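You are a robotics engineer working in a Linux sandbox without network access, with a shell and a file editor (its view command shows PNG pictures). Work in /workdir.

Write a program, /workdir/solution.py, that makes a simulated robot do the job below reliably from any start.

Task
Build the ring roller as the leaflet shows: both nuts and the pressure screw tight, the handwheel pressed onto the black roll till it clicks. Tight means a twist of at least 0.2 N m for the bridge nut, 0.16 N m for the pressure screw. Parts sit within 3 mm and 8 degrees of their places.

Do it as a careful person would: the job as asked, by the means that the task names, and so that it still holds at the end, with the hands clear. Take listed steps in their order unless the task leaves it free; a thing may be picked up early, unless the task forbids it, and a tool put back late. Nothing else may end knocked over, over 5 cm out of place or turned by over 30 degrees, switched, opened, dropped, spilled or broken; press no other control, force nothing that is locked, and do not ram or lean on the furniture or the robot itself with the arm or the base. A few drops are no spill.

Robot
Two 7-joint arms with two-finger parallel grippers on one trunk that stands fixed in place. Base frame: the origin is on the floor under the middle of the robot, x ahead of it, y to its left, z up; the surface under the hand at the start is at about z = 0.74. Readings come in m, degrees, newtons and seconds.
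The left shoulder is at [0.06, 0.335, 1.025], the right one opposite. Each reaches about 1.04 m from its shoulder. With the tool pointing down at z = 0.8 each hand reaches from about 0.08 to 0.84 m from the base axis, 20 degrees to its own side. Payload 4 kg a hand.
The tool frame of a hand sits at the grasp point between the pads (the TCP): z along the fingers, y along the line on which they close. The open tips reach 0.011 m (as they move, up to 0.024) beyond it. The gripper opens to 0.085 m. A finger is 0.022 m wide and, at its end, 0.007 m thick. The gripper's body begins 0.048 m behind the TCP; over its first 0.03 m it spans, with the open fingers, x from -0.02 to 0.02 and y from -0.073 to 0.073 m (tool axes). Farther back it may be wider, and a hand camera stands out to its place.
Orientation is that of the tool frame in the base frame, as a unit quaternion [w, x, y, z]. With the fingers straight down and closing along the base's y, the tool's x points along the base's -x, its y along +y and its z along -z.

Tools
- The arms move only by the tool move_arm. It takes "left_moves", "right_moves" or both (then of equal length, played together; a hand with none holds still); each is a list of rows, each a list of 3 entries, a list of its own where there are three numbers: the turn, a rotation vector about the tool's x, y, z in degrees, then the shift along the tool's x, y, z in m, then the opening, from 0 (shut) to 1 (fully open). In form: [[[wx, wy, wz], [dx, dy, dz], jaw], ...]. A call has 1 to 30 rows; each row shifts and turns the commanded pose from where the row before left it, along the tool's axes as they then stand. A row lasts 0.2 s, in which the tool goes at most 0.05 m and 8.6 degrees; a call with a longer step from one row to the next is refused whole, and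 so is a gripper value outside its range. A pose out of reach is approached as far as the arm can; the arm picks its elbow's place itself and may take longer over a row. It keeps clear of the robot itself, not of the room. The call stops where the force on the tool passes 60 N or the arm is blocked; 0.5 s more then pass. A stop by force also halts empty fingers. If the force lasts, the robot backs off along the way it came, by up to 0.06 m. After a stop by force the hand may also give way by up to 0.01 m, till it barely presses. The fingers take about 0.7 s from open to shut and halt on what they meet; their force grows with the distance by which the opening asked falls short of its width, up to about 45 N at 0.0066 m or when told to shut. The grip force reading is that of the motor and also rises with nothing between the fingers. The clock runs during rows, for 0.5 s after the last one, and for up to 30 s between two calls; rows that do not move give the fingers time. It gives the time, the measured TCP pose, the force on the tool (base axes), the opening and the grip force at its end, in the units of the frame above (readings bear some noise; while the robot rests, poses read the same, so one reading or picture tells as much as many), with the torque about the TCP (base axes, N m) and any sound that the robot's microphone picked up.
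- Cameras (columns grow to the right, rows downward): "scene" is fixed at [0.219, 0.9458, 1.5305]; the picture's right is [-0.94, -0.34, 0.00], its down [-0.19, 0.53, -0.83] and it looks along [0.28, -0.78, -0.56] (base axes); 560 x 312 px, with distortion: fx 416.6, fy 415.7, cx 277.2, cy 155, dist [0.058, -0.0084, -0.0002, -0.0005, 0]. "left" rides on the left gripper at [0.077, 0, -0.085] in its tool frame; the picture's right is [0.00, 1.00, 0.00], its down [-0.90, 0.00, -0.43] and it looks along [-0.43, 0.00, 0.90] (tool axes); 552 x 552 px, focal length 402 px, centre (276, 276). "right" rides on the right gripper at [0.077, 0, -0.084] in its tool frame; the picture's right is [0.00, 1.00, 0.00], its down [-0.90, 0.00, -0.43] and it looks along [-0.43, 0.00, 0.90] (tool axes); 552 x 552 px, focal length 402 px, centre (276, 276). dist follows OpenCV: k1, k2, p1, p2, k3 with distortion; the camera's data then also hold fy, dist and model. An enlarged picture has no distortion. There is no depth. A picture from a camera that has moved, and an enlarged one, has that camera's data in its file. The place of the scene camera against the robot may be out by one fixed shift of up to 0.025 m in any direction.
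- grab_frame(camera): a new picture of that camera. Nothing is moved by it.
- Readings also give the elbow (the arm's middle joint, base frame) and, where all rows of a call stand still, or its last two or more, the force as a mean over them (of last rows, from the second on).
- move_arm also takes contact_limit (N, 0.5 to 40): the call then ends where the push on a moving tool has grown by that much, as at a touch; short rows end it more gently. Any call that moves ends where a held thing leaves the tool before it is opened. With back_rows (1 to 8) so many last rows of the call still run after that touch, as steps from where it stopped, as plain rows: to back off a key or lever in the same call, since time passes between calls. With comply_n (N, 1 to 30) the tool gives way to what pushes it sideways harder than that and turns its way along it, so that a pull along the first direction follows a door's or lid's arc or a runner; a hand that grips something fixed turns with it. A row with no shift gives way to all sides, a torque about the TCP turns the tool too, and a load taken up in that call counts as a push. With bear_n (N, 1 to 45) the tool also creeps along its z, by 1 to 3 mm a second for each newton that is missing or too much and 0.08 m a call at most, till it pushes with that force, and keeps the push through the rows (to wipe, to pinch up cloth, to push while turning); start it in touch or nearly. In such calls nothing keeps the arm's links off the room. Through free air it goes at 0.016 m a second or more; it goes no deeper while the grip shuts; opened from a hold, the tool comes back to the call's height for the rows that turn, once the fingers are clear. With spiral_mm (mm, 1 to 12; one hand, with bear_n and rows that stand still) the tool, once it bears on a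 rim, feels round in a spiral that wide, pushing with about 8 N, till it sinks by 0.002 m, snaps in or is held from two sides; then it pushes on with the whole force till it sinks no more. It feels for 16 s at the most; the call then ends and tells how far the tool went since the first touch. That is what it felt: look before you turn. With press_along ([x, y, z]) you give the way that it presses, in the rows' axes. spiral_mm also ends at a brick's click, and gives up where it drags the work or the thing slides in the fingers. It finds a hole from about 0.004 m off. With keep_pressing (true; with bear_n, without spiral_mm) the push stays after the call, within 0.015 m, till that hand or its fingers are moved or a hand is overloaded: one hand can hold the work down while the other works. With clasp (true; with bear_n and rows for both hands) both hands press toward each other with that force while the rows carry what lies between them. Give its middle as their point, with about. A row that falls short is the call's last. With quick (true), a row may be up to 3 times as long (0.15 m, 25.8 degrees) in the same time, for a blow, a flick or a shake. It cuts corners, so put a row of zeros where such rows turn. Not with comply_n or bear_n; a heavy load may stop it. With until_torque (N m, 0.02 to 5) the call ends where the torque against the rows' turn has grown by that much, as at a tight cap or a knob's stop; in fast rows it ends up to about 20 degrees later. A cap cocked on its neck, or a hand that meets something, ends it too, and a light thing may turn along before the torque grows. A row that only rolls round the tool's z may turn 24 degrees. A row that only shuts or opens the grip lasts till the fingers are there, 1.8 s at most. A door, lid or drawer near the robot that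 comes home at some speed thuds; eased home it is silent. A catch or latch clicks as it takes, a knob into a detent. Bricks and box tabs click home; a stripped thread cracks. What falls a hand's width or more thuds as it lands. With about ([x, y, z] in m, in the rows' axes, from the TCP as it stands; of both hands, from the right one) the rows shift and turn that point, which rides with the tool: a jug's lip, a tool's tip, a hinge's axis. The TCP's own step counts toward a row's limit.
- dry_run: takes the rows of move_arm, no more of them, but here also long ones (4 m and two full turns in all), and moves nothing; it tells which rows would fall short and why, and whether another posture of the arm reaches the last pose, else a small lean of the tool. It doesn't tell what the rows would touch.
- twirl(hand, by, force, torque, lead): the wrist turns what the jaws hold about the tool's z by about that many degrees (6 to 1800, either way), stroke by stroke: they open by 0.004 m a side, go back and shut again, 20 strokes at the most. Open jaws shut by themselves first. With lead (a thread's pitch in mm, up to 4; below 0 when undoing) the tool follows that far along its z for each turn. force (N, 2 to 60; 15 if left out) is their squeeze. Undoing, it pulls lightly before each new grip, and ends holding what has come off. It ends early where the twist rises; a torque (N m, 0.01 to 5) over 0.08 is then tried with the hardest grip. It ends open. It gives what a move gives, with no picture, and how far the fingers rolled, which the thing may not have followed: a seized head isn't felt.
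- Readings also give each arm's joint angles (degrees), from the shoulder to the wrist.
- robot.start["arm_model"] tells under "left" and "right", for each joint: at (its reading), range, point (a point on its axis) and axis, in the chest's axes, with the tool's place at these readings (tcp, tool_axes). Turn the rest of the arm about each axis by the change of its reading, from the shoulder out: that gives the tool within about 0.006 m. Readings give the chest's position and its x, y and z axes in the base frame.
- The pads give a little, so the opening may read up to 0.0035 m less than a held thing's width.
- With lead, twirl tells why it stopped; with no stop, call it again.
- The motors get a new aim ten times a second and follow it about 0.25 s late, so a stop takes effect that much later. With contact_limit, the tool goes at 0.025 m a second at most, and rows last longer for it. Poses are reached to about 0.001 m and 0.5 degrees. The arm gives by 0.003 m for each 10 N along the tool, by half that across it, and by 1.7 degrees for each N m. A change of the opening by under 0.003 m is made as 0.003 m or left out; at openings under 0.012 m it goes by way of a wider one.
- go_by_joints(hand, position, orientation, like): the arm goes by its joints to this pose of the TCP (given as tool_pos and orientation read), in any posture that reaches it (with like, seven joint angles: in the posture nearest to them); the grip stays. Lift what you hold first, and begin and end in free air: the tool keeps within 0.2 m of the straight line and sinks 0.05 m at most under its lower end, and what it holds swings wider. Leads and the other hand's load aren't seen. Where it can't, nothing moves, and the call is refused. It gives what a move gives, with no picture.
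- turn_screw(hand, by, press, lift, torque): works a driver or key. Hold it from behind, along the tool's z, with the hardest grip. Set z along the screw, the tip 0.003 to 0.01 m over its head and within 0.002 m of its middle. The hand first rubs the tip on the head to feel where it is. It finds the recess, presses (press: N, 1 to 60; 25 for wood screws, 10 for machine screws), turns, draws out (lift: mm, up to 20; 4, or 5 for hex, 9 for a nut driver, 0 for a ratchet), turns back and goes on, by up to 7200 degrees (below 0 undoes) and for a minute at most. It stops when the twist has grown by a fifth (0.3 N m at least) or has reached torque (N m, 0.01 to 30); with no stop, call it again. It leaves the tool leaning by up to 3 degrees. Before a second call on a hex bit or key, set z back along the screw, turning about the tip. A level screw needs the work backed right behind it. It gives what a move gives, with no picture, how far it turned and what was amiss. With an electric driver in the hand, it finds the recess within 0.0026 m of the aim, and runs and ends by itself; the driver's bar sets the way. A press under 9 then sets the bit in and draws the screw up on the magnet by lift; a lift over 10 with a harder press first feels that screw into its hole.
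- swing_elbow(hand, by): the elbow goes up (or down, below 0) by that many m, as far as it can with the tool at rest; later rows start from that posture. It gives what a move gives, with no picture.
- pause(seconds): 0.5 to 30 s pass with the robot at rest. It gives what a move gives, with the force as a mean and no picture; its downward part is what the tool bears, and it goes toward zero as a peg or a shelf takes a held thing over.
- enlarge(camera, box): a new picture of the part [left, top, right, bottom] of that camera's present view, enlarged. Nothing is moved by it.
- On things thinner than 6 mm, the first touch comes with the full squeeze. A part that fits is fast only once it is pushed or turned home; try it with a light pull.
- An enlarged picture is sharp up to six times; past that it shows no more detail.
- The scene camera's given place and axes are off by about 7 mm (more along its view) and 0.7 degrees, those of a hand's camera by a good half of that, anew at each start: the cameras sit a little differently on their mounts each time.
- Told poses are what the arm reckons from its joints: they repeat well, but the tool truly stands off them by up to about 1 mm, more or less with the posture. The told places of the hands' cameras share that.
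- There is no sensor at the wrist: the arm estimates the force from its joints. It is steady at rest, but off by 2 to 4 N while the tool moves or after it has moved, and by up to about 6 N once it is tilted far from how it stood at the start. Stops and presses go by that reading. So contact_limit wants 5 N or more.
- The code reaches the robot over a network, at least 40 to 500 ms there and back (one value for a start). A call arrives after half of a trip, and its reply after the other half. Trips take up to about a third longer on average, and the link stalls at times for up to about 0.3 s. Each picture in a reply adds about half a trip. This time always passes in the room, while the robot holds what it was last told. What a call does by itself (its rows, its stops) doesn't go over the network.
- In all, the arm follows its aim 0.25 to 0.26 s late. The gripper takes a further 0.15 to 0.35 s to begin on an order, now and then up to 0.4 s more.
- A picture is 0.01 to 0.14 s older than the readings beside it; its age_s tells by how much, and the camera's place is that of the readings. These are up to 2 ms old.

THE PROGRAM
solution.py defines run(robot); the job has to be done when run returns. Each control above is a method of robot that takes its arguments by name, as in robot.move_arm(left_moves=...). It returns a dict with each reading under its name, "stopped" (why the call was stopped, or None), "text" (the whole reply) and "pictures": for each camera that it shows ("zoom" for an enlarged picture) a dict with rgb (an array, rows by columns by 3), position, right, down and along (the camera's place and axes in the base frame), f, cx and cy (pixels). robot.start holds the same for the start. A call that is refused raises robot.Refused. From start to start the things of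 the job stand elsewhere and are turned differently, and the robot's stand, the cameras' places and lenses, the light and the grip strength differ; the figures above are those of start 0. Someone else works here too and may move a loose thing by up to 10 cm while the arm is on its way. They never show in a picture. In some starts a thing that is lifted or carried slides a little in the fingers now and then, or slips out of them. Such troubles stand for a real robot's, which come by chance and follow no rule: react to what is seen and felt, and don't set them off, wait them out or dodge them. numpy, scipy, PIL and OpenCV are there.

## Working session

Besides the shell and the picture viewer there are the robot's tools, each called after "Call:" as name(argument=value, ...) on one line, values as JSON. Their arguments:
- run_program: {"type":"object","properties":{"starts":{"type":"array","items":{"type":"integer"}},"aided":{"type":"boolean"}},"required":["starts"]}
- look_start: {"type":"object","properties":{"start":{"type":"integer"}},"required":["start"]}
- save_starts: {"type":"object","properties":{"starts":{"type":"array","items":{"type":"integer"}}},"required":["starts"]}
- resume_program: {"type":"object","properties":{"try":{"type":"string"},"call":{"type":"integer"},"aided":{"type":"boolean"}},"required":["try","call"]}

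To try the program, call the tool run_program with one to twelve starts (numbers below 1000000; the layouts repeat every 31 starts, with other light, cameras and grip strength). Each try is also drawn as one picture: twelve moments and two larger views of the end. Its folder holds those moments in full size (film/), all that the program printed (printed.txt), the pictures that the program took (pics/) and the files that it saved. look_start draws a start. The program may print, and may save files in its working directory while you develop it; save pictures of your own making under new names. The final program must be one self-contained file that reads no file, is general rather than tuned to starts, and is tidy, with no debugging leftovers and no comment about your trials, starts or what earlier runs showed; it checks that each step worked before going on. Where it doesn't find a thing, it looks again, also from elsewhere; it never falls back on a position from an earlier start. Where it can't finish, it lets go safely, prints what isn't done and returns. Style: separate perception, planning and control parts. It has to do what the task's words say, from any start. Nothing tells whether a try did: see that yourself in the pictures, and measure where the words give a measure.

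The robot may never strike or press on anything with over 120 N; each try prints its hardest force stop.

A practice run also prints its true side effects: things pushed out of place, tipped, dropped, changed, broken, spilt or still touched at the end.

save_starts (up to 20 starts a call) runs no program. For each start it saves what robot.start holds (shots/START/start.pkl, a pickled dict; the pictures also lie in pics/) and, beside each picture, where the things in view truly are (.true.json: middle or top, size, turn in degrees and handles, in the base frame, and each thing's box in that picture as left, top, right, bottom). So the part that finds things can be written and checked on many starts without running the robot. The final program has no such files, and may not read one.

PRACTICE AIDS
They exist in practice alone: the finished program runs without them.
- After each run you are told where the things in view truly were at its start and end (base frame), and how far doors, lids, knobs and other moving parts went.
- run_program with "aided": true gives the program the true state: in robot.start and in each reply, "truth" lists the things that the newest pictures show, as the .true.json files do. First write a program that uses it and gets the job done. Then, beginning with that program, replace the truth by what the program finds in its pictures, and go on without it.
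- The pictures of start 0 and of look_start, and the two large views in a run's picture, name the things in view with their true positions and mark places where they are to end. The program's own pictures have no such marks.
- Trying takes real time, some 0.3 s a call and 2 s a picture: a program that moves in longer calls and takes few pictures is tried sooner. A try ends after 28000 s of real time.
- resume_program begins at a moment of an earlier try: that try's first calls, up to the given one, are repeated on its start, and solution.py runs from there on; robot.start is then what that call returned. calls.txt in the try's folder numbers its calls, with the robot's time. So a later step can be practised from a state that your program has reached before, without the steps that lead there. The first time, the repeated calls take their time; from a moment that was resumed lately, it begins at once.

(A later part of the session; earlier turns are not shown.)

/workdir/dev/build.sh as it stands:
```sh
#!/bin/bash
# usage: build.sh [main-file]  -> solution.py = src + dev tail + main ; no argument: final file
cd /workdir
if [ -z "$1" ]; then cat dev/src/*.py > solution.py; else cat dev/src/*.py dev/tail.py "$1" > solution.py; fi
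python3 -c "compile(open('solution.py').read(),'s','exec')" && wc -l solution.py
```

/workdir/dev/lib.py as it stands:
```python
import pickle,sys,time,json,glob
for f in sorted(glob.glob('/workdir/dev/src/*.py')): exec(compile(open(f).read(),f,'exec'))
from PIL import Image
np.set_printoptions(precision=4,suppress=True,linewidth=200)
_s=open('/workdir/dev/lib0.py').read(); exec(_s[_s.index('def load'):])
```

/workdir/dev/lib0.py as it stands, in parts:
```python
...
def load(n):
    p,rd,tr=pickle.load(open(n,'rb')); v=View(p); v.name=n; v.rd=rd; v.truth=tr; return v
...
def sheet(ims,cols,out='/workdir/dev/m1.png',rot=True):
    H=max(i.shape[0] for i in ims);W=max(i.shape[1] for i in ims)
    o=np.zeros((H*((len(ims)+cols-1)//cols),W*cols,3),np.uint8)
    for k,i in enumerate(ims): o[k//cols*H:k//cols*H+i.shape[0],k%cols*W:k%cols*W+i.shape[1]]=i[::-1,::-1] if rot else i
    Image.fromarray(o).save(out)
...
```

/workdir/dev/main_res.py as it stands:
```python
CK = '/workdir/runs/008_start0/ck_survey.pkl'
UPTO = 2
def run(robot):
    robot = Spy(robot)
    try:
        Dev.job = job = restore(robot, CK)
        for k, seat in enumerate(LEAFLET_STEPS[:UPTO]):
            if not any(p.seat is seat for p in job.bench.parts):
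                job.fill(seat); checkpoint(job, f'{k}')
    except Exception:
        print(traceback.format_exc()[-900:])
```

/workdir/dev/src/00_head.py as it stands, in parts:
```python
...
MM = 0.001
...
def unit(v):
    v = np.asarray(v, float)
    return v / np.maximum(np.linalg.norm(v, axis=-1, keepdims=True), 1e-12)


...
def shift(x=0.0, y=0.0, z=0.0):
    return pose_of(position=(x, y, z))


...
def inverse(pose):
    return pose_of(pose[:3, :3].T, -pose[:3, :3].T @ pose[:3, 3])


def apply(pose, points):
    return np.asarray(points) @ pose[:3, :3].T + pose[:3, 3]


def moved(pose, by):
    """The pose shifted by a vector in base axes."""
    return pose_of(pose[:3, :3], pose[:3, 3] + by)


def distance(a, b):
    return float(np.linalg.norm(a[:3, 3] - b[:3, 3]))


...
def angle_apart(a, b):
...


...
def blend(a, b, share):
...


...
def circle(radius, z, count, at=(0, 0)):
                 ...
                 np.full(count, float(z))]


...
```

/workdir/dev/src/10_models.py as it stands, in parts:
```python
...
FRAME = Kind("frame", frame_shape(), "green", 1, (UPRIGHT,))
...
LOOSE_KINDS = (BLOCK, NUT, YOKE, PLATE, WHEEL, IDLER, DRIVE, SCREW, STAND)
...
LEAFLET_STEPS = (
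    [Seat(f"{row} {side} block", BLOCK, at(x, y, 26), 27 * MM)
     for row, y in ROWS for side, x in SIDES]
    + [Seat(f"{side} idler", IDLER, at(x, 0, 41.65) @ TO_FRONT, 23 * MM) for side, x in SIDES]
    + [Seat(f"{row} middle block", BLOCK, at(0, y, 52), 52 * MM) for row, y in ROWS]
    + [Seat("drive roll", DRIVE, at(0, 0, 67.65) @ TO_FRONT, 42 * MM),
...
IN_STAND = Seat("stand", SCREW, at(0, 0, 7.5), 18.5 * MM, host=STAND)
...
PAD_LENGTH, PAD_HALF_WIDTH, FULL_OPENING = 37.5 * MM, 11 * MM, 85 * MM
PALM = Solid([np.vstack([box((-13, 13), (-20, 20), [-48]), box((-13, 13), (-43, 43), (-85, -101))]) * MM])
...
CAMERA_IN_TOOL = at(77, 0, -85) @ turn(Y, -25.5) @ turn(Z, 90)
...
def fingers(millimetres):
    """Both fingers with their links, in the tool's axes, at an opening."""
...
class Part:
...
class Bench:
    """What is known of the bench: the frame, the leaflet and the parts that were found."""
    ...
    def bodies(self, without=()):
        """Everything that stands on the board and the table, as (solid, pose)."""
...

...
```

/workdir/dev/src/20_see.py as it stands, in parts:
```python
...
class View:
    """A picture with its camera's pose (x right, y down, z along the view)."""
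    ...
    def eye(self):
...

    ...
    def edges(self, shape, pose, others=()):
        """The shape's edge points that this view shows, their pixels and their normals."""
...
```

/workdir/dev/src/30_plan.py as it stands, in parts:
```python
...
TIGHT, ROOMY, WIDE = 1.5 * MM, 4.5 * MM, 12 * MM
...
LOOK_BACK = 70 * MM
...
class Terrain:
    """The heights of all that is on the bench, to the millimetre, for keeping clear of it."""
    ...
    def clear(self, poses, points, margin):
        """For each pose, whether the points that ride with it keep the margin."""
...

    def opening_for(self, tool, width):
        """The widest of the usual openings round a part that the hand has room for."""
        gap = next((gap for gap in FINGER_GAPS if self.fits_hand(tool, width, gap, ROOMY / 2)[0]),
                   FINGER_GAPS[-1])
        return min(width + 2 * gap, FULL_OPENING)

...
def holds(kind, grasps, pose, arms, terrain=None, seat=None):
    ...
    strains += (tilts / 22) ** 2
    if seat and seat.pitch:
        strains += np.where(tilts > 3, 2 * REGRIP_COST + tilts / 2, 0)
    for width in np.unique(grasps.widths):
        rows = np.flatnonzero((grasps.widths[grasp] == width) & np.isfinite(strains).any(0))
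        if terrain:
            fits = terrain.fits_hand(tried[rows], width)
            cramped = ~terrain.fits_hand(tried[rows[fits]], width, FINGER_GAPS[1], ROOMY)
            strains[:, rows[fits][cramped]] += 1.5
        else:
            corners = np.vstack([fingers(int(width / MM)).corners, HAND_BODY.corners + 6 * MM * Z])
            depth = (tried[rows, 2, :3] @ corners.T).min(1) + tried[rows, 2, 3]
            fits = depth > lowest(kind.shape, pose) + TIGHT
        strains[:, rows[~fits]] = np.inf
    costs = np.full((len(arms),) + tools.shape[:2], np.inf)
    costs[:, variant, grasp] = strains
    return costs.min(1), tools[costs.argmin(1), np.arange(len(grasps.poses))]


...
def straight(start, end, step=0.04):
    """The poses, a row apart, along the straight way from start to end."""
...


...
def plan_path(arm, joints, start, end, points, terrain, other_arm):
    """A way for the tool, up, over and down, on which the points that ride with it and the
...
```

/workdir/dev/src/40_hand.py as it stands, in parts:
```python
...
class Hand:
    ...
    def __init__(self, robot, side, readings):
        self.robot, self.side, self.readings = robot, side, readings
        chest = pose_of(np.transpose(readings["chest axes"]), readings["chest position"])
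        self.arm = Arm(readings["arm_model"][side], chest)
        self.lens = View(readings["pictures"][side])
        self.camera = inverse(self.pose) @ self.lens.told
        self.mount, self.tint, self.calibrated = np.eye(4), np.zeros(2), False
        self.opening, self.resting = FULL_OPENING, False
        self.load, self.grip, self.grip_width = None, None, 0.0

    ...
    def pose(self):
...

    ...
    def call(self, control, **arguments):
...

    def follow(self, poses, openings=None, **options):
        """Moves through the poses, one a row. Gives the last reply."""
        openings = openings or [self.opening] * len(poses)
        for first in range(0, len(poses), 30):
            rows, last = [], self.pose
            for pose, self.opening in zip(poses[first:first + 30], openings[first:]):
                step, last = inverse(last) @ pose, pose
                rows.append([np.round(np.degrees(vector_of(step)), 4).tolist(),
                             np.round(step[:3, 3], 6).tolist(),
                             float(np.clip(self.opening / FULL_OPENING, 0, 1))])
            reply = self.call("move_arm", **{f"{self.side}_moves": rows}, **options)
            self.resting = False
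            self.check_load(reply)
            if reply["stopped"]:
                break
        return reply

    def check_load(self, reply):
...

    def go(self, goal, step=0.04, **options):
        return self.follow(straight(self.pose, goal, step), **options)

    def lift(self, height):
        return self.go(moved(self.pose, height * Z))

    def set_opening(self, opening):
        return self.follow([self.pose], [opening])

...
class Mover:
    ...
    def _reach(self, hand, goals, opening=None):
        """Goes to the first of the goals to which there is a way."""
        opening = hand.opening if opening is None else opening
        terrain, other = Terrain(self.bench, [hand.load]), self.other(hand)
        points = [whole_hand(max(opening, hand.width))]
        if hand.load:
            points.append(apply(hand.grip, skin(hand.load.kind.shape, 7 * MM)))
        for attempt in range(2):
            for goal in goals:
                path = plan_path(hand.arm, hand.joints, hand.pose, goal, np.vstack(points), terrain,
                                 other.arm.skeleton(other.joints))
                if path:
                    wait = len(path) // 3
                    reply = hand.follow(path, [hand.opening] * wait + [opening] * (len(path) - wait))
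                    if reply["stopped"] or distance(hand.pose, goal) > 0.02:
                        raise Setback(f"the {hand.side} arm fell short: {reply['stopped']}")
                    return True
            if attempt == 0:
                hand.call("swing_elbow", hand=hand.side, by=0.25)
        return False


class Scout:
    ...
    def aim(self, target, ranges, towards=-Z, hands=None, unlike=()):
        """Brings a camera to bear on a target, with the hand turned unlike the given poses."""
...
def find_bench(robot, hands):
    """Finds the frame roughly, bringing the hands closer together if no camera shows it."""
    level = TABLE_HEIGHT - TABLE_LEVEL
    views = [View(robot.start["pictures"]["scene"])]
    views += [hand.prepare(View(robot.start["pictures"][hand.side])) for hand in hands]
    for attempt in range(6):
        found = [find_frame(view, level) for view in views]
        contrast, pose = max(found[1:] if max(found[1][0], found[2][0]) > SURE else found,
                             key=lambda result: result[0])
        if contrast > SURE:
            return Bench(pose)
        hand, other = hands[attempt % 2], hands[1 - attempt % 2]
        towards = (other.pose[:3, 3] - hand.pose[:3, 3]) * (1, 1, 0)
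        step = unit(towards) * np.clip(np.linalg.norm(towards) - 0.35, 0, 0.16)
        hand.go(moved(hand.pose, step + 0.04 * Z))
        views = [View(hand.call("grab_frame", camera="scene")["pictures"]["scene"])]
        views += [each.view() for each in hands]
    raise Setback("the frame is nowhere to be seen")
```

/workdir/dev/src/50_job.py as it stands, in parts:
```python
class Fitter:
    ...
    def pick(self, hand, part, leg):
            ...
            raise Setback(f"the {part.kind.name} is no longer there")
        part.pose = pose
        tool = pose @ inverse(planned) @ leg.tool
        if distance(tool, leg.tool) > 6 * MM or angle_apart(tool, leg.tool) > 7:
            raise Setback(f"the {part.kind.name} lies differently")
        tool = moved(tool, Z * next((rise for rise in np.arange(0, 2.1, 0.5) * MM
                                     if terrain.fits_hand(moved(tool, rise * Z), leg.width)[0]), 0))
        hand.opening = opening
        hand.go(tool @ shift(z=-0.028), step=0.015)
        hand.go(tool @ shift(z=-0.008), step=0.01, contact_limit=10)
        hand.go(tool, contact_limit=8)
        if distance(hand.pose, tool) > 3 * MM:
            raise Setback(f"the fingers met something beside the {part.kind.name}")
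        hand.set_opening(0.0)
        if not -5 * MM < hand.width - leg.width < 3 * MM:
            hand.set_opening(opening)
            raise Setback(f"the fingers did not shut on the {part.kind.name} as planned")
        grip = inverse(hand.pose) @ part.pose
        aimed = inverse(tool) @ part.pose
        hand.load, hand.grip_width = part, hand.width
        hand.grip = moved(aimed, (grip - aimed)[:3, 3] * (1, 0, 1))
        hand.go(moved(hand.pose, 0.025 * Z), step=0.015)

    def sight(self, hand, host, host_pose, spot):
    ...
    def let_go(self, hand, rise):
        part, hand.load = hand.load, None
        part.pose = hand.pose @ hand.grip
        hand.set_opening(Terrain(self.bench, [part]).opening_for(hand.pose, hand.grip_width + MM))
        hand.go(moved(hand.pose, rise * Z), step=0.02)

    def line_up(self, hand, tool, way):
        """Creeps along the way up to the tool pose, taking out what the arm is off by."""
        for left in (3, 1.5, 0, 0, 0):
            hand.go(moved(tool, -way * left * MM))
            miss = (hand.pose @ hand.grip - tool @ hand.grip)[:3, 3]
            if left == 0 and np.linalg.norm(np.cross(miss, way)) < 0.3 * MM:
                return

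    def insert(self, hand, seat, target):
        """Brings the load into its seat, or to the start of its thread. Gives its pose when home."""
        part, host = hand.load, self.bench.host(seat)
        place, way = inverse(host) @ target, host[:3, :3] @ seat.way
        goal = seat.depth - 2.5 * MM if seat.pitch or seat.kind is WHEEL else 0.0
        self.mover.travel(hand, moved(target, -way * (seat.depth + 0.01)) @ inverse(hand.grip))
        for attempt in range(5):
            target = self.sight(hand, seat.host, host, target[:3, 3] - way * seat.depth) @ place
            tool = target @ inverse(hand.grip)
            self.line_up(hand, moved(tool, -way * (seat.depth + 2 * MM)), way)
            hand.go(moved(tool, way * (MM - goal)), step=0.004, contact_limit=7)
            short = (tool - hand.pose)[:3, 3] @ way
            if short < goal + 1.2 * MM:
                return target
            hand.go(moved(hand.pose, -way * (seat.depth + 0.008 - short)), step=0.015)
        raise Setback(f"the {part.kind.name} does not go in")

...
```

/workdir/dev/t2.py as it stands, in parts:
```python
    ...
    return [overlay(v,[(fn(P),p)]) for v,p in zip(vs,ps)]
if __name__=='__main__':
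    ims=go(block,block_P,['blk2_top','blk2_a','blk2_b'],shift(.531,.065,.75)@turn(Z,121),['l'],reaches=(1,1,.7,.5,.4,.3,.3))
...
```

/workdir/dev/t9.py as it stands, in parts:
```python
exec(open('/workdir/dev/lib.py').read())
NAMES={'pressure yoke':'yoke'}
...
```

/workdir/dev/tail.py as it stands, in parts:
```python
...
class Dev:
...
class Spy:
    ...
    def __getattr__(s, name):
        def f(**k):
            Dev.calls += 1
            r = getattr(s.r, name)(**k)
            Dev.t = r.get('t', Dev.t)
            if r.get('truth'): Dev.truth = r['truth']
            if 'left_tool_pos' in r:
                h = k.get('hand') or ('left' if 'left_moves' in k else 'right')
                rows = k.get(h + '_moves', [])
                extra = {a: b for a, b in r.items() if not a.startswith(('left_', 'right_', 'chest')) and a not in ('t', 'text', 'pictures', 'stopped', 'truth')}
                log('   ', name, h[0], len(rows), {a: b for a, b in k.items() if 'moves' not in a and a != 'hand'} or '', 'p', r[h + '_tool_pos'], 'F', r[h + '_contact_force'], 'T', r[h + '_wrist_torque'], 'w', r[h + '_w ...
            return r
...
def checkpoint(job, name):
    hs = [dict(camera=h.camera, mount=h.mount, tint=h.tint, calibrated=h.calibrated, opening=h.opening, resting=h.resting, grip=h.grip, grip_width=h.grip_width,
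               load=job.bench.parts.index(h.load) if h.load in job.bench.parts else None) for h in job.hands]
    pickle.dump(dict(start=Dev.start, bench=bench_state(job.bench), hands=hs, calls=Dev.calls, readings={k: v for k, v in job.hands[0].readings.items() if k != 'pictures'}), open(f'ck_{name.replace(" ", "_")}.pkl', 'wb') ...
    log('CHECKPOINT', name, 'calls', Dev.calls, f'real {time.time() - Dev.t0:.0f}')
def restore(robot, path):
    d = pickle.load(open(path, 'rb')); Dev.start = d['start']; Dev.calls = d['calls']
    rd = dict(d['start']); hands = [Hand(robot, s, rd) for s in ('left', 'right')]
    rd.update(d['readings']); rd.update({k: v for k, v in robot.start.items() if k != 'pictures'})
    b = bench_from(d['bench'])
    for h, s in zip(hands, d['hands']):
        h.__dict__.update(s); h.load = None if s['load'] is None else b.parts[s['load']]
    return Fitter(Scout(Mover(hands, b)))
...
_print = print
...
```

View /workdir/runs/009_start0/film.png

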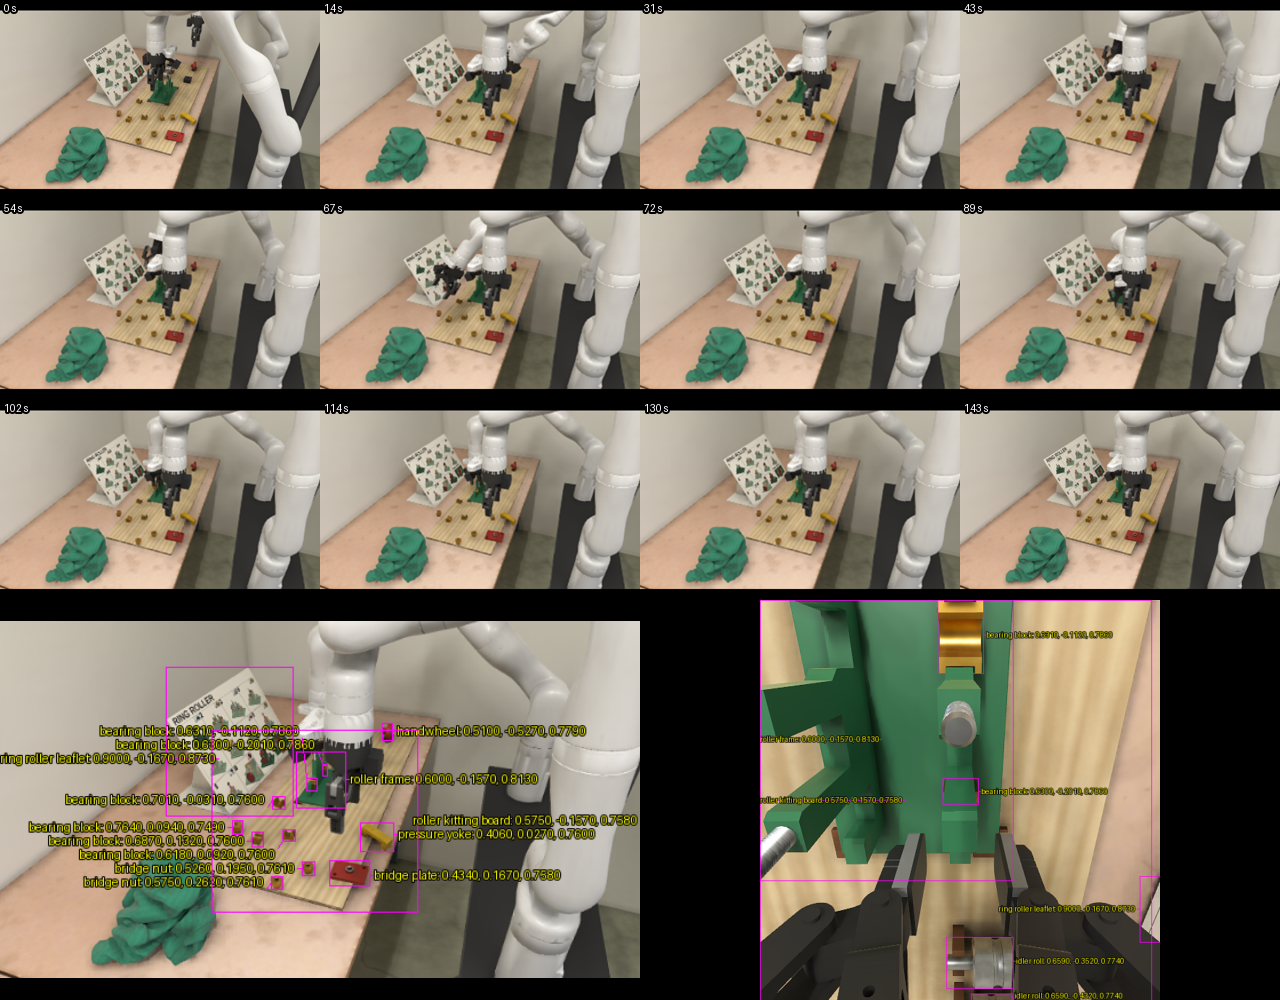

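```bash
cd /workdir && cat > dev/main_x.py <<'EOF'
CK = '/workdir/runs/009_start0/ck_1.pkl'
def run(robot):
    robot = Spy(robot)
    Dev.job = job = restore(robot, CK)
    h = job.hands[1]
    h.lift(0.08)
    c = h.pose.copy(); out = open('exp.txt', 'w')
    def step(d, n=1, still=0, **k):
        nonlocal c
        rows = [[[0,0,0], (np.array(d)/n*MM).tolist(), 0.4]]*n + [[[0,0,0],[0,0,0],0.4]]*still
        h.call('move_arm', right_moves=rows, **k)
        c = c @ shift(*np.array(d)*MM)
        e = inverse(c) @ h.pose
        return f'{e[0,3]*1000:5.1f}{e[1,3]*1000:5.1f}{e[2,3]*1000:5.1f}'
    def test(name, N, *a, **k):
        _print(name, '|'.join(step(*a, **k) for _ in range(N)), file=out, flush=True)
    test('still   ', 8, (0,0,0))
    test('down3   ', 8, (0,0,3))
    test('up3 s3  ', 8, (0,0,-3), still=3)
    test('y.5     ', 8, (0,.5,0))
    test('y-.5 d3 ', 8, (0,-.5,3))
    test('up6 n4  ', 4, (0,0,-6), n=4)
    test('down3 cl', 8, (0,0,3), contact_limit=8)
    test('still5  ', 6, (0,0,0), n=5)
    test('up10    ', 4, (0,0,-10))
    test('down10n3', 4, (0,0,10), n=3)
EOF
dev/build.sh dev/main_x.py
```

```text
1896 solution.py
```

Call:
resume_program(try="009_start0", call=81)

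```text
start 0: the program ran to its end; ended at 230 s after 67 calls; force stops 0; side effects: none; picture: runs/010_start0/film.png
truly, at the start (base frame, m): bearing block middle [0.701, -0.031, 0.76], turned 165.0 degrees; bearing block middle [0.482, 0.045, 0.76], turned 115.0 degrees; bearing block middle [0.764, 0.094, 0.749], turned 109.0 degrees; bearing block middle [0.618, 0.092, 0.76], turned 11.0 degrees; bearing block middle [0.687, 0.132, 0.76], turned -90.0 degrees; bearing block middle [0.531, 0.065, 0.76], turned 121.0 degrees; idler roll middle [0.659, -0.352, 0.774], turned -90.0 degrees; idler roll middle [0.659, -0.432, 0.774], turned -90.0 degrees; drive roll middle [0.65, -0.512, 0.774], turned -90.0 degrees; pressure yoke middle [0.406, 0.027, 0.76], turned -112.0 degrees; bridge plate middle [0.434, 0.167, 0.758], turned 93.0 degrees; bridge nut middle [0.575, 0.262, 0.761], turned 17.0 degrees; bridge nut middle [0.526, 0.195, 0.761], turned -27.0 degrees; handwheel middle [0.51, -0.527, 0.779], turned -90.0 degrees; screw stand middle [0.504, -0.351, 0.763], turned -90.0 degrees; roller frame middle [0.6, -0.157, 0.813], turned -90.0 degrees
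truly, at the end (base frame, m): bearing block middle [0.701, -0.031, 0.76], turned 165.0 degrees; bearing block middle [0.63, -0.201, 0.786], turned 90.0 degrees; bearing block middle [0.764, 0.094, 0.749], turned 109.0 degrees; bearing block middle [0.618, 0.092, 0.76], turned 11.0 degrees; bearing block middle [0.687, 0.132, 0.76], turned -90.0 degrees; bearing block middle [0.631, -0.112, 0.786], turned 90.0 degrees; idler roll middle [0.659, -0.352, 0.774], turned -90.0 degrees; idler roll middle [0.659, -0.432, 0.774], turned -90.0 degrees; drive roll middle [0.65, -0.512, 0.774], turned -90.0 degrees; pressure yoke middle [0.406, 0.027, 0.76], turned -112.0 degrees; bridge plate middle [0.434, 0.167, 0.758], turned 93.0 degrees; bridge nut middle [0.575, 0.262, 0.761], turned 17.0 degrees; bridge nut middle [0.526, 0.195, 0.761], turned -27.0 degrees; handwheel middle [0.51, -0.527, 0.779], turned -90.0 degrees; roller frame middle [0.6, -0.157, 0.813], turned -90.0 degrees; roller kitting board middle [0.575, -0.157, 0.758], turned -90.0 degrees
```

```bash
cd /workdir && cat runs/010_start0/exp.txt; cat > dev/views.py <<'EOF'
# usage: views.py run n1 n2 ... : overlay of what the program believed
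exec(open('/workdir/dev/lib.py').read())
KINDS = {k.name: k for k in LOOSE_KINDS + (FRAME,)}
SEATS = {s.name: s for s in LEAFLET_STEPS + [IN_STAND]}
def bench_from(d):
    b = Bench(d['origin']); b.leaflet = d['leaflet']; b.parts = [Part(KINDS[k], p, s and SEATS.get(s)) for k, p, s in d['parts']]; return b
def vload(run, n):
    f = glob.glob(f'/workdir/runs/{int(run):03d}_*/v{int(n):04d}.pkl')[0]
    d = pickle.load(open(f, 'rb'))
    v = View.__new__(View); v.rgb = cv2.imdecode(d['png'], 1); v.f = d['f']; v.centre = d['centre']; v.told = d['told']; v.camera = d['camera']; v.tint = d['tint']
    v.size = np.array(v.rgb.shape[1::-1]); v._slopes = {}; v.d = d; v.n = int(n)
    v.blockers = [(fingers(int(round(min(d['width'], FULL_OPENING) / MM))), d['tool']), (PALM, d['tool'])]
    v.bench = d['bench'] and bench_from(d['bench']); v.tool = d['tool']
    return v
def draw(v, bodies, colour=(0,255,255), im=None):
    im = v.rgb.copy() if im is None else im
    for k, (sh, po) in enumerate(bodies):
        if not isinstance(sh, Shape): continue
        if np.linalg.norm(po[:3,3]-v.eye) > .7: continue
        _, px, n = v.edges(sh, po, bodies[:k] + bodies[k+1:])
        for p in px: cv2.circle(im, tuple(np.round(p*8).astype(int)), 7, colour, -1, cv2.LINE_AA, 3)
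    return im
if __name__ == '__main__':
    a = sys.argv[1:]; plain = a[0] == 'p'; a = a[plain:]
    ims = []
    for n in a[1:]:
        v = vload(a[0], n)
        im = v.rgb.copy() if plain else draw(v, v.bench.bodies())
        im = np.ascontiguousarray(im[::-1, ::-1]); cv2.putText(im, n, (3, 14), 0, .5, (255, 255, 0), 2); ims.append(im)
    sheet(ims, min(len(ims), 3), rot=False)
EOF
python3 dev/views.py 9 47 54 63 65 72 81
```

```text
still      1.0 -0.5 -0.0|  1.0 -0.5 -0.0|  1.0 -0.5 -0.0|  1.1 -0.5 -0.0|  1.0 -0.5 -0.0|  1.0 -0.5 -0.0|  1.1 -0.5 -0.0|  1.0 -0.5 -0.0
down3      0.0 -0.0  0.2|  1.3 -0.5  0.3|  1.1 -0.8  0.2|  1.1 -0.7 -0.0| -0.2  0.1  0.3|  0.2  0.1  0.6|  0.2  0.3 -0.2|  0.4  0.3  0.4
up3 s3     0.6  0.4  0.2|  0.4  0.3  0.1|  0.5  0.2  0.4|  0.1  0.0 -0.1|  0.1  0.0  0.0|  0.3  0.1 -0.0|  0.2 -0.1  0.3|  0.3 -0.0 -0.0
y.5        0.3 -0.5 -0.1|  0.6 -0.0  0.1|  0.6 -0.4  0.0|  0.9 -0.2  0.1|  0.8 -0.7  0.1|  1.2 -0.2 -0.1| -0.1 -0.4  0.1|  0.6  0.1 -0.2
y-.5 d3    0.6  0.4  0.5|  0.0 -0.0  0.3|  0.1 -0.4  0.4|  0.3  0.3  0.2|  0.0  0.3 -0.1|  0.5 -0.3  0.3|  0.4 -0.1  0.1|  0.1 -0.2  0.3
up6 n4     1.2  0.2 -0.2|  0.9 -0.2 -0.3|  0.7 -0.0  0.4|  0.5 -0.5 -0.0
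down3 cl   0.0 -0.1  0.2|  0.4 -0.1  0.3|  0.2 -0.4  0.2|  0.1 -0.4  0.3|  0.5 -0.3  0.6|  0.5 -0.0 -0.5|  0.7 -0.2 -0.1|  0.4 -0.1  0.3
still5     0.5 -0.0 -0.0|  0.5 -0.0 -0.0|  0.5 -0.0 -0.0|  0.5 -0.0 -0.0|  0.5 -0.0 -0.0|  0.5 -0.0 -0.0
up10       0.3 -0.2 -0.3|  0.2 -0.3 -0.0|  0.6 -0.2  0.3|  0.8 -0.1  0.2
down10n3   0.8 -0.1  0.4|  0.7 -0.0 -0.4|  0.8 -0.1 -0.0|  0.9 -0.3 -0.4
```

View /workdir/dev/m1.png

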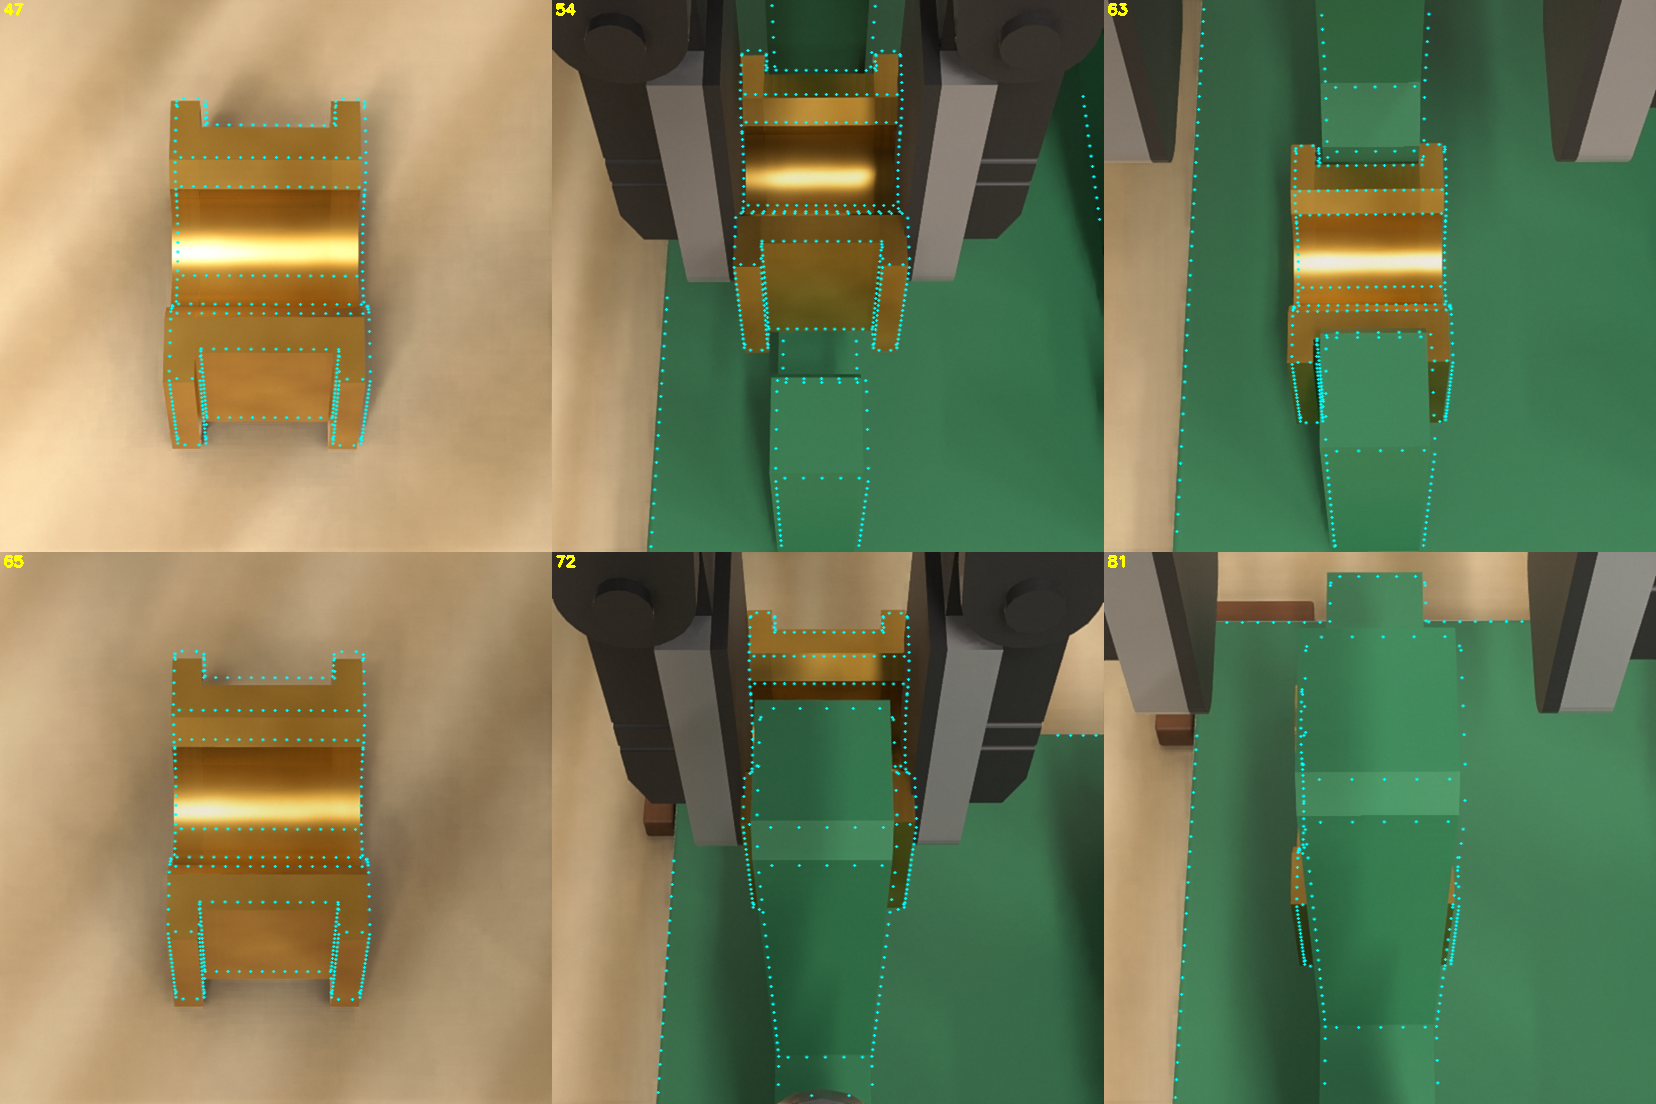

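```bash
cd /workdir && ls -la --time-style=full-iso runs/010_start0 | head
python3 - <<'EOF'
import re
def sub(f, a, b):
    s = open(f).read(); assert s.count(a) == 1, (f, a, s.count(a)); open(f, 'w').write(s.replace(a, b))
f='dev/src/40_hand.py'
sub(f, '''        self.opening, self.resting = FULL_OPENING, False
''', '''        self.aim, self.samples = self.pose, 1
        self.opening, self.resting = FULL_OPENING, False
''')
sub(f, '''    def follow(self, poses, openings=None, **options):
        """Moves through the poses, one a row. Gives the last reply."""
        openings = openings or [self.opening] * len(poses)
        for first in range(0, len(poses), 30):
            rows, last = [], self.pose
            for pose, self.opening in zip(poses[first:first + 30], openings[first:]):
                step, last = inverse(last) @ pose, pose
''', '''    def reckon(self, as_told=False):
        """Updates the pose at which the motors aim. The arm settles a little off it each time,
        so the readings are averaged for as long as the arm does as it is told."""
        near = distance(self.aim, self.pose) < 2.5 * MM and angle_apart(self.aim, self.pose) < 1.5
        self.samples = min(self.samples + 1, 6) if as_told and near else 1
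        self.aim = blend(self.aim, self.pose, 1 / self.samples)

    def follow(self, poses, openings=None, **options):
        """Moves through the poses, one a row. Gives the last reply."""
        openings = openings or [self.opening] * len(poses)
        for first in range(0, len(poses), 30):
            rows, last = [], self.aim
            for pose, self.opening in zip(poses[first:first + 30], openings[first:]):
                step, last = inverse(last) @ pose, pose
''')
sub(f, '''            self.resting = False
            self.check_load(reply)
''', '''            self.aim, self.resting = last, False
            self.reckon(not reply["stopped"] and "bear_n" not in options)
            self.check_load(reply)
''')
sub(f, "straight(self.pose, goal, step)", "straight(self.aim, goal, step)")
sub(f, "self.go(moved(self.pose, height * Z))", "self.go(moved(self.aim, height * Z))")
sub(f, "self.follow([self.pose], [opening])", "self.follow([self.aim], [opening])")
sub(f, "plan_path(hand.arm, hand.joints, hand.pose,", "plan_path(hand.arm, hand.joints, hand.aim,")
sub(f, "hand.go(moved(hand.pose, step + 0.04 * Z))", "hand.go(moved(hand.aim, step + 0.04 * Z))")
f='dev/src/30_plan.py'
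sub(f, '''    def opening_for(''', '''    def in_sight(self, tools, targets):
        """For each tool pose, whether nothing stands between its camera and its target."""
        eyes = (np.reshape(tools, (-1, 4, 4)) @ CAMERA_IN_TOOL)[:, :3, 3]
        spots = np.tile(np.eye(4), (12, len(eyes), 1, 1))
        spots[..., :3, 3] = targets + (np.linspace(0.015, 0.125, 12)[:, None, None]
                                       * unit(eyes - targets))
        return self.clear(spots, [0 * Z], TIGHT).reshape(12, -1).all(0)

    def opening_for(''')
sub(f, '''            strains[:, rows[fits][cramped]] += 1.5
''', '''            strains[:, rows[fits][cramped]] += 1.5
            if seat:
                hidden = ~terrain.in_sight(shift(z=seat.depth) @ tried[rows],
                                           apply(pose, kind.shape.middle) + 0.012 * Z)
                strains[:, rows[hidden]] += 3
''')
f='dev/src/50_job.py'
sub(f, '''        hand.go(tool @ shift(z=-0.028), step=0.015)
        hand.go(tool @ shift(z=-0.008), step=0.01, contact_limit=10)
        hand.go(tool, contact_limit=8)
''', '''        hand.follow([tool @ shift(z=-back) for back in np.linspace(LOOK_BACK - 0.01, 0, 7)],
                    contact_limit=9)
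''')
sub(f, '''        hand.go(moved(hand.pose, 0.025 * Z), step=0.015)
''', '''        hand.go(moved(hand.aim, 0.025 * Z), step=0.015)
''')
sub(f, '''        hand.set_opening(Terrain(self.bench, [part]).opening_for(hand.pose, hand.grip_width + MM))
        hand.go(moved(hand.pose, rise * Z), step=0.02)

    def line_up(self, hand, tool, way):
        """Creeps along the way up to the tool pose, taking out what the arm is off by."""
        for left in (3, 1.5, 0, 0, 0):
            hand.go(moved(tool, -way * left * MM))
            miss = (hand.pose @ hand.grip - tool @ hand.grip)[:3, 3]
            if left == 0 and np.linalg.norm(np.cross(miss, way)) < 0.3 * MM:
                return
''', '''        hand.opening = Terrain(self.bench, [part]).opening_for(hand.pose, hand.grip_width + MM)
        hand.follow([hand.aim] + straight(hand.aim, moved(hand.aim, rise * Z), 0.02))
''')
sub(f, '''            self.line_up(hand, moved(tool, -way * (seat.depth + 2 * MM)), way)
            hand.go(moved(tool, way * (MM - goal)), step=0.004, contact_limit=7)
''', '''            hand.go(moved(tool, -way * (seat.depth + 5 * MM)))
            hand.go(moved(tool, way * (MM - goal)), step=0.004, contact_limit=7)
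''')
sub(f, "hand.go(moved(hand.pose, -way * (seat.depth + 0.008 - short)), step=0.015)", "hand.go(moved(hand.aim, -way * (seat.depth + 0.008 - short)), step=0.015)")
f='dev/tail.py'
sub(f, "if not a.startswith(('left_', 'right_', 'chest'))", "if not a.startswith(('left_', 'right_', 'chest')) and 'joints allow' not in a")
sub(f, "h.__dict__.update(s); h.load", "h.aim = h.pose; h.__dict__.update(s); h.load")
sub(f, "dict(camera=h.camera, mount", "dict(aim=h.aim, samples=h.samples, camera=h.camera, mount")
EOF
sed -i "s#008_start0/ck_survey#009_start0/ck_1#; s/UPTO = 2/UPTO = 11/" dev/main_res.py; dev/build.sh dev/main_res.py
```

```text
total 1292
drwxr-xr-x  4 agent agent    4096 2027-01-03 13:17:52.995190953 +0000 .
drwxr-xr-x 10 agent agent    4096 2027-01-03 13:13:27.207179742 +0000 ..
-rw-r--r--  1 agent agent    2935 1970-01-01 00:00:00.000000000 +0000 calls.txt
-rw-r--r--  1 agent agent    1146 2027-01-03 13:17:26.735189845 +0000 exp.txt
drwxr-xr-x  2 agent agent    4096 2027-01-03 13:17:52.963190952 +0000 film
-rw-r--r--  1 agent agent 1191243 1970-01-01 00:00:00.000000000 +0000 film.png
-rw-r--r--  1 agent agent   12074 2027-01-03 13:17:26.734802419 +0000 log.txt
drwxr-xr-x  2 agent agent    4096 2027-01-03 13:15:33.119954876 +0000 pics
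-rw-r--r--  1 agent agent       0 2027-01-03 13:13:27.492819960 +0000 printed.txt
1893 solution.py
```

Call:
resume_program(try="009_start0", call=81, aided=true)

```text
start 0: the program ran to its end; ended at 352 s after 96 calls; force stops 0; side effects: none; picture: runs/011_start0/film.png
truly, at the start (base frame, m): bearing block middle [0.701, -0.031, 0.76], turned 165.0 degrees; bearing block middle [0.482, 0.045, 0.76], turned 115.0 degrees; bearing block middle [0.764, 0.094, 0.749], turned 109.0 degrees; bearing block middle [0.618, 0.092, 0.76], turned 11.0 degrees; bearing block middle [0.687, 0.132, 0.76], turned -90.0 degrees; bearing block middle [0.531, 0.065, 0.76], turned 121.0 degrees; idler roll middle [0.659, -0.352, 0.774], turned -90.0 degrees; idler roll middle [0.659, -0.432, 0.774], turned -90.0 degrees; drive roll middle [0.65, -0.512, 0.774], turned -90.0 degrees; pressure yoke middle [0.406, 0.027, 0.76], turned -112.0 degrees; bridge plate middle [0.434, 0.167, 0.758], turned 93.0 degrees; bridge nut middle [0.575, 0.262, 0.761], turned 17.0 degrees; bridge nut middle [0.526, 0.195, 0.761], turned -27.0 degrees; handwheel middle [0.51, -0.527, 0.779], turned -90.0 degrees; screw stand middle [0.504, -0.351, 0.763], turned -90.0 degrees; roller frame middle [0.6, -0.157, 0.813], turned -90.0 degrees
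truly, at the end (base frame, m): bearing block middle [0.57, -0.2, 0.786], turned -90.0 degrees; bearing block middle [0.631, -0.201, 0.786], turned 90.0 degrees; bearing block middle [0.764, 0.094, 0.749], turned 109.0 degrees; bearing block middle [0.57, -0.113, 0.786], turned 90.0 degrees; bearing block middle [0.63, -0.157, 0.812], turned -90.0 degrees; bearing block middle [0.631, -0.112, 0.786], turned 90.0 degrees; idler roll middle [0.6, -0.201, 0.791], turned -90.0 degrees; idler roll middle [0.601, -0.113, 0.791], turned -90.0 degrees; drive roll middle [0.65, -0.512, 0.774], turned -90.0 degrees; pressure yoke middle [0.406, 0.027, 0.76], turned -112.0 degrees; bridge plate middle [0.434, 0.167, 0.758], turned 93.0 degrees; bridge nut middle [0.575, 0.261, 0.761], turned 17.0 degrees; bridge nut middle [0.526, 0.195, 0.761], turned -27.0 degrees; pressure screw middle [0.729, -0.5, 0.758], turned -12.0 degrees; handwheel middle [0.51, -0.527, 0.779], turned -90.0 degrees; roller frame middle [0.6, -0.157, 0.813], turned -90.0 degrees
front left block: the right arm has no clear way
front left block: the right arm has no clear way
front middle block: the left arm has no clear way
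front middle block: the left arm has no clear way
front middle block: the left arm has no clear way
front middle block: the left arm has no clear way
front middle block: the left arm has no clear way
front middle block: the left arm has no clear way
front middle block: the left arm has no clear way
front middle block: the left arm has no clear way
front middle block: the left arm has no clear way
front middle block: the left arm has no clear way
front middle block: the left arm has no clear way
front middle block: the left arm has no clear way
Traceback (most recent call last):
  File "solution.py", line 1891, in run
    job.fill(seat); checkpoint(job, f'{k}')
    ~~~~~~~~^^^^^^
  File "solution.py", line 1786, in fill
    raise RuntimeError("gave up")
RuntimeError: gave up
```

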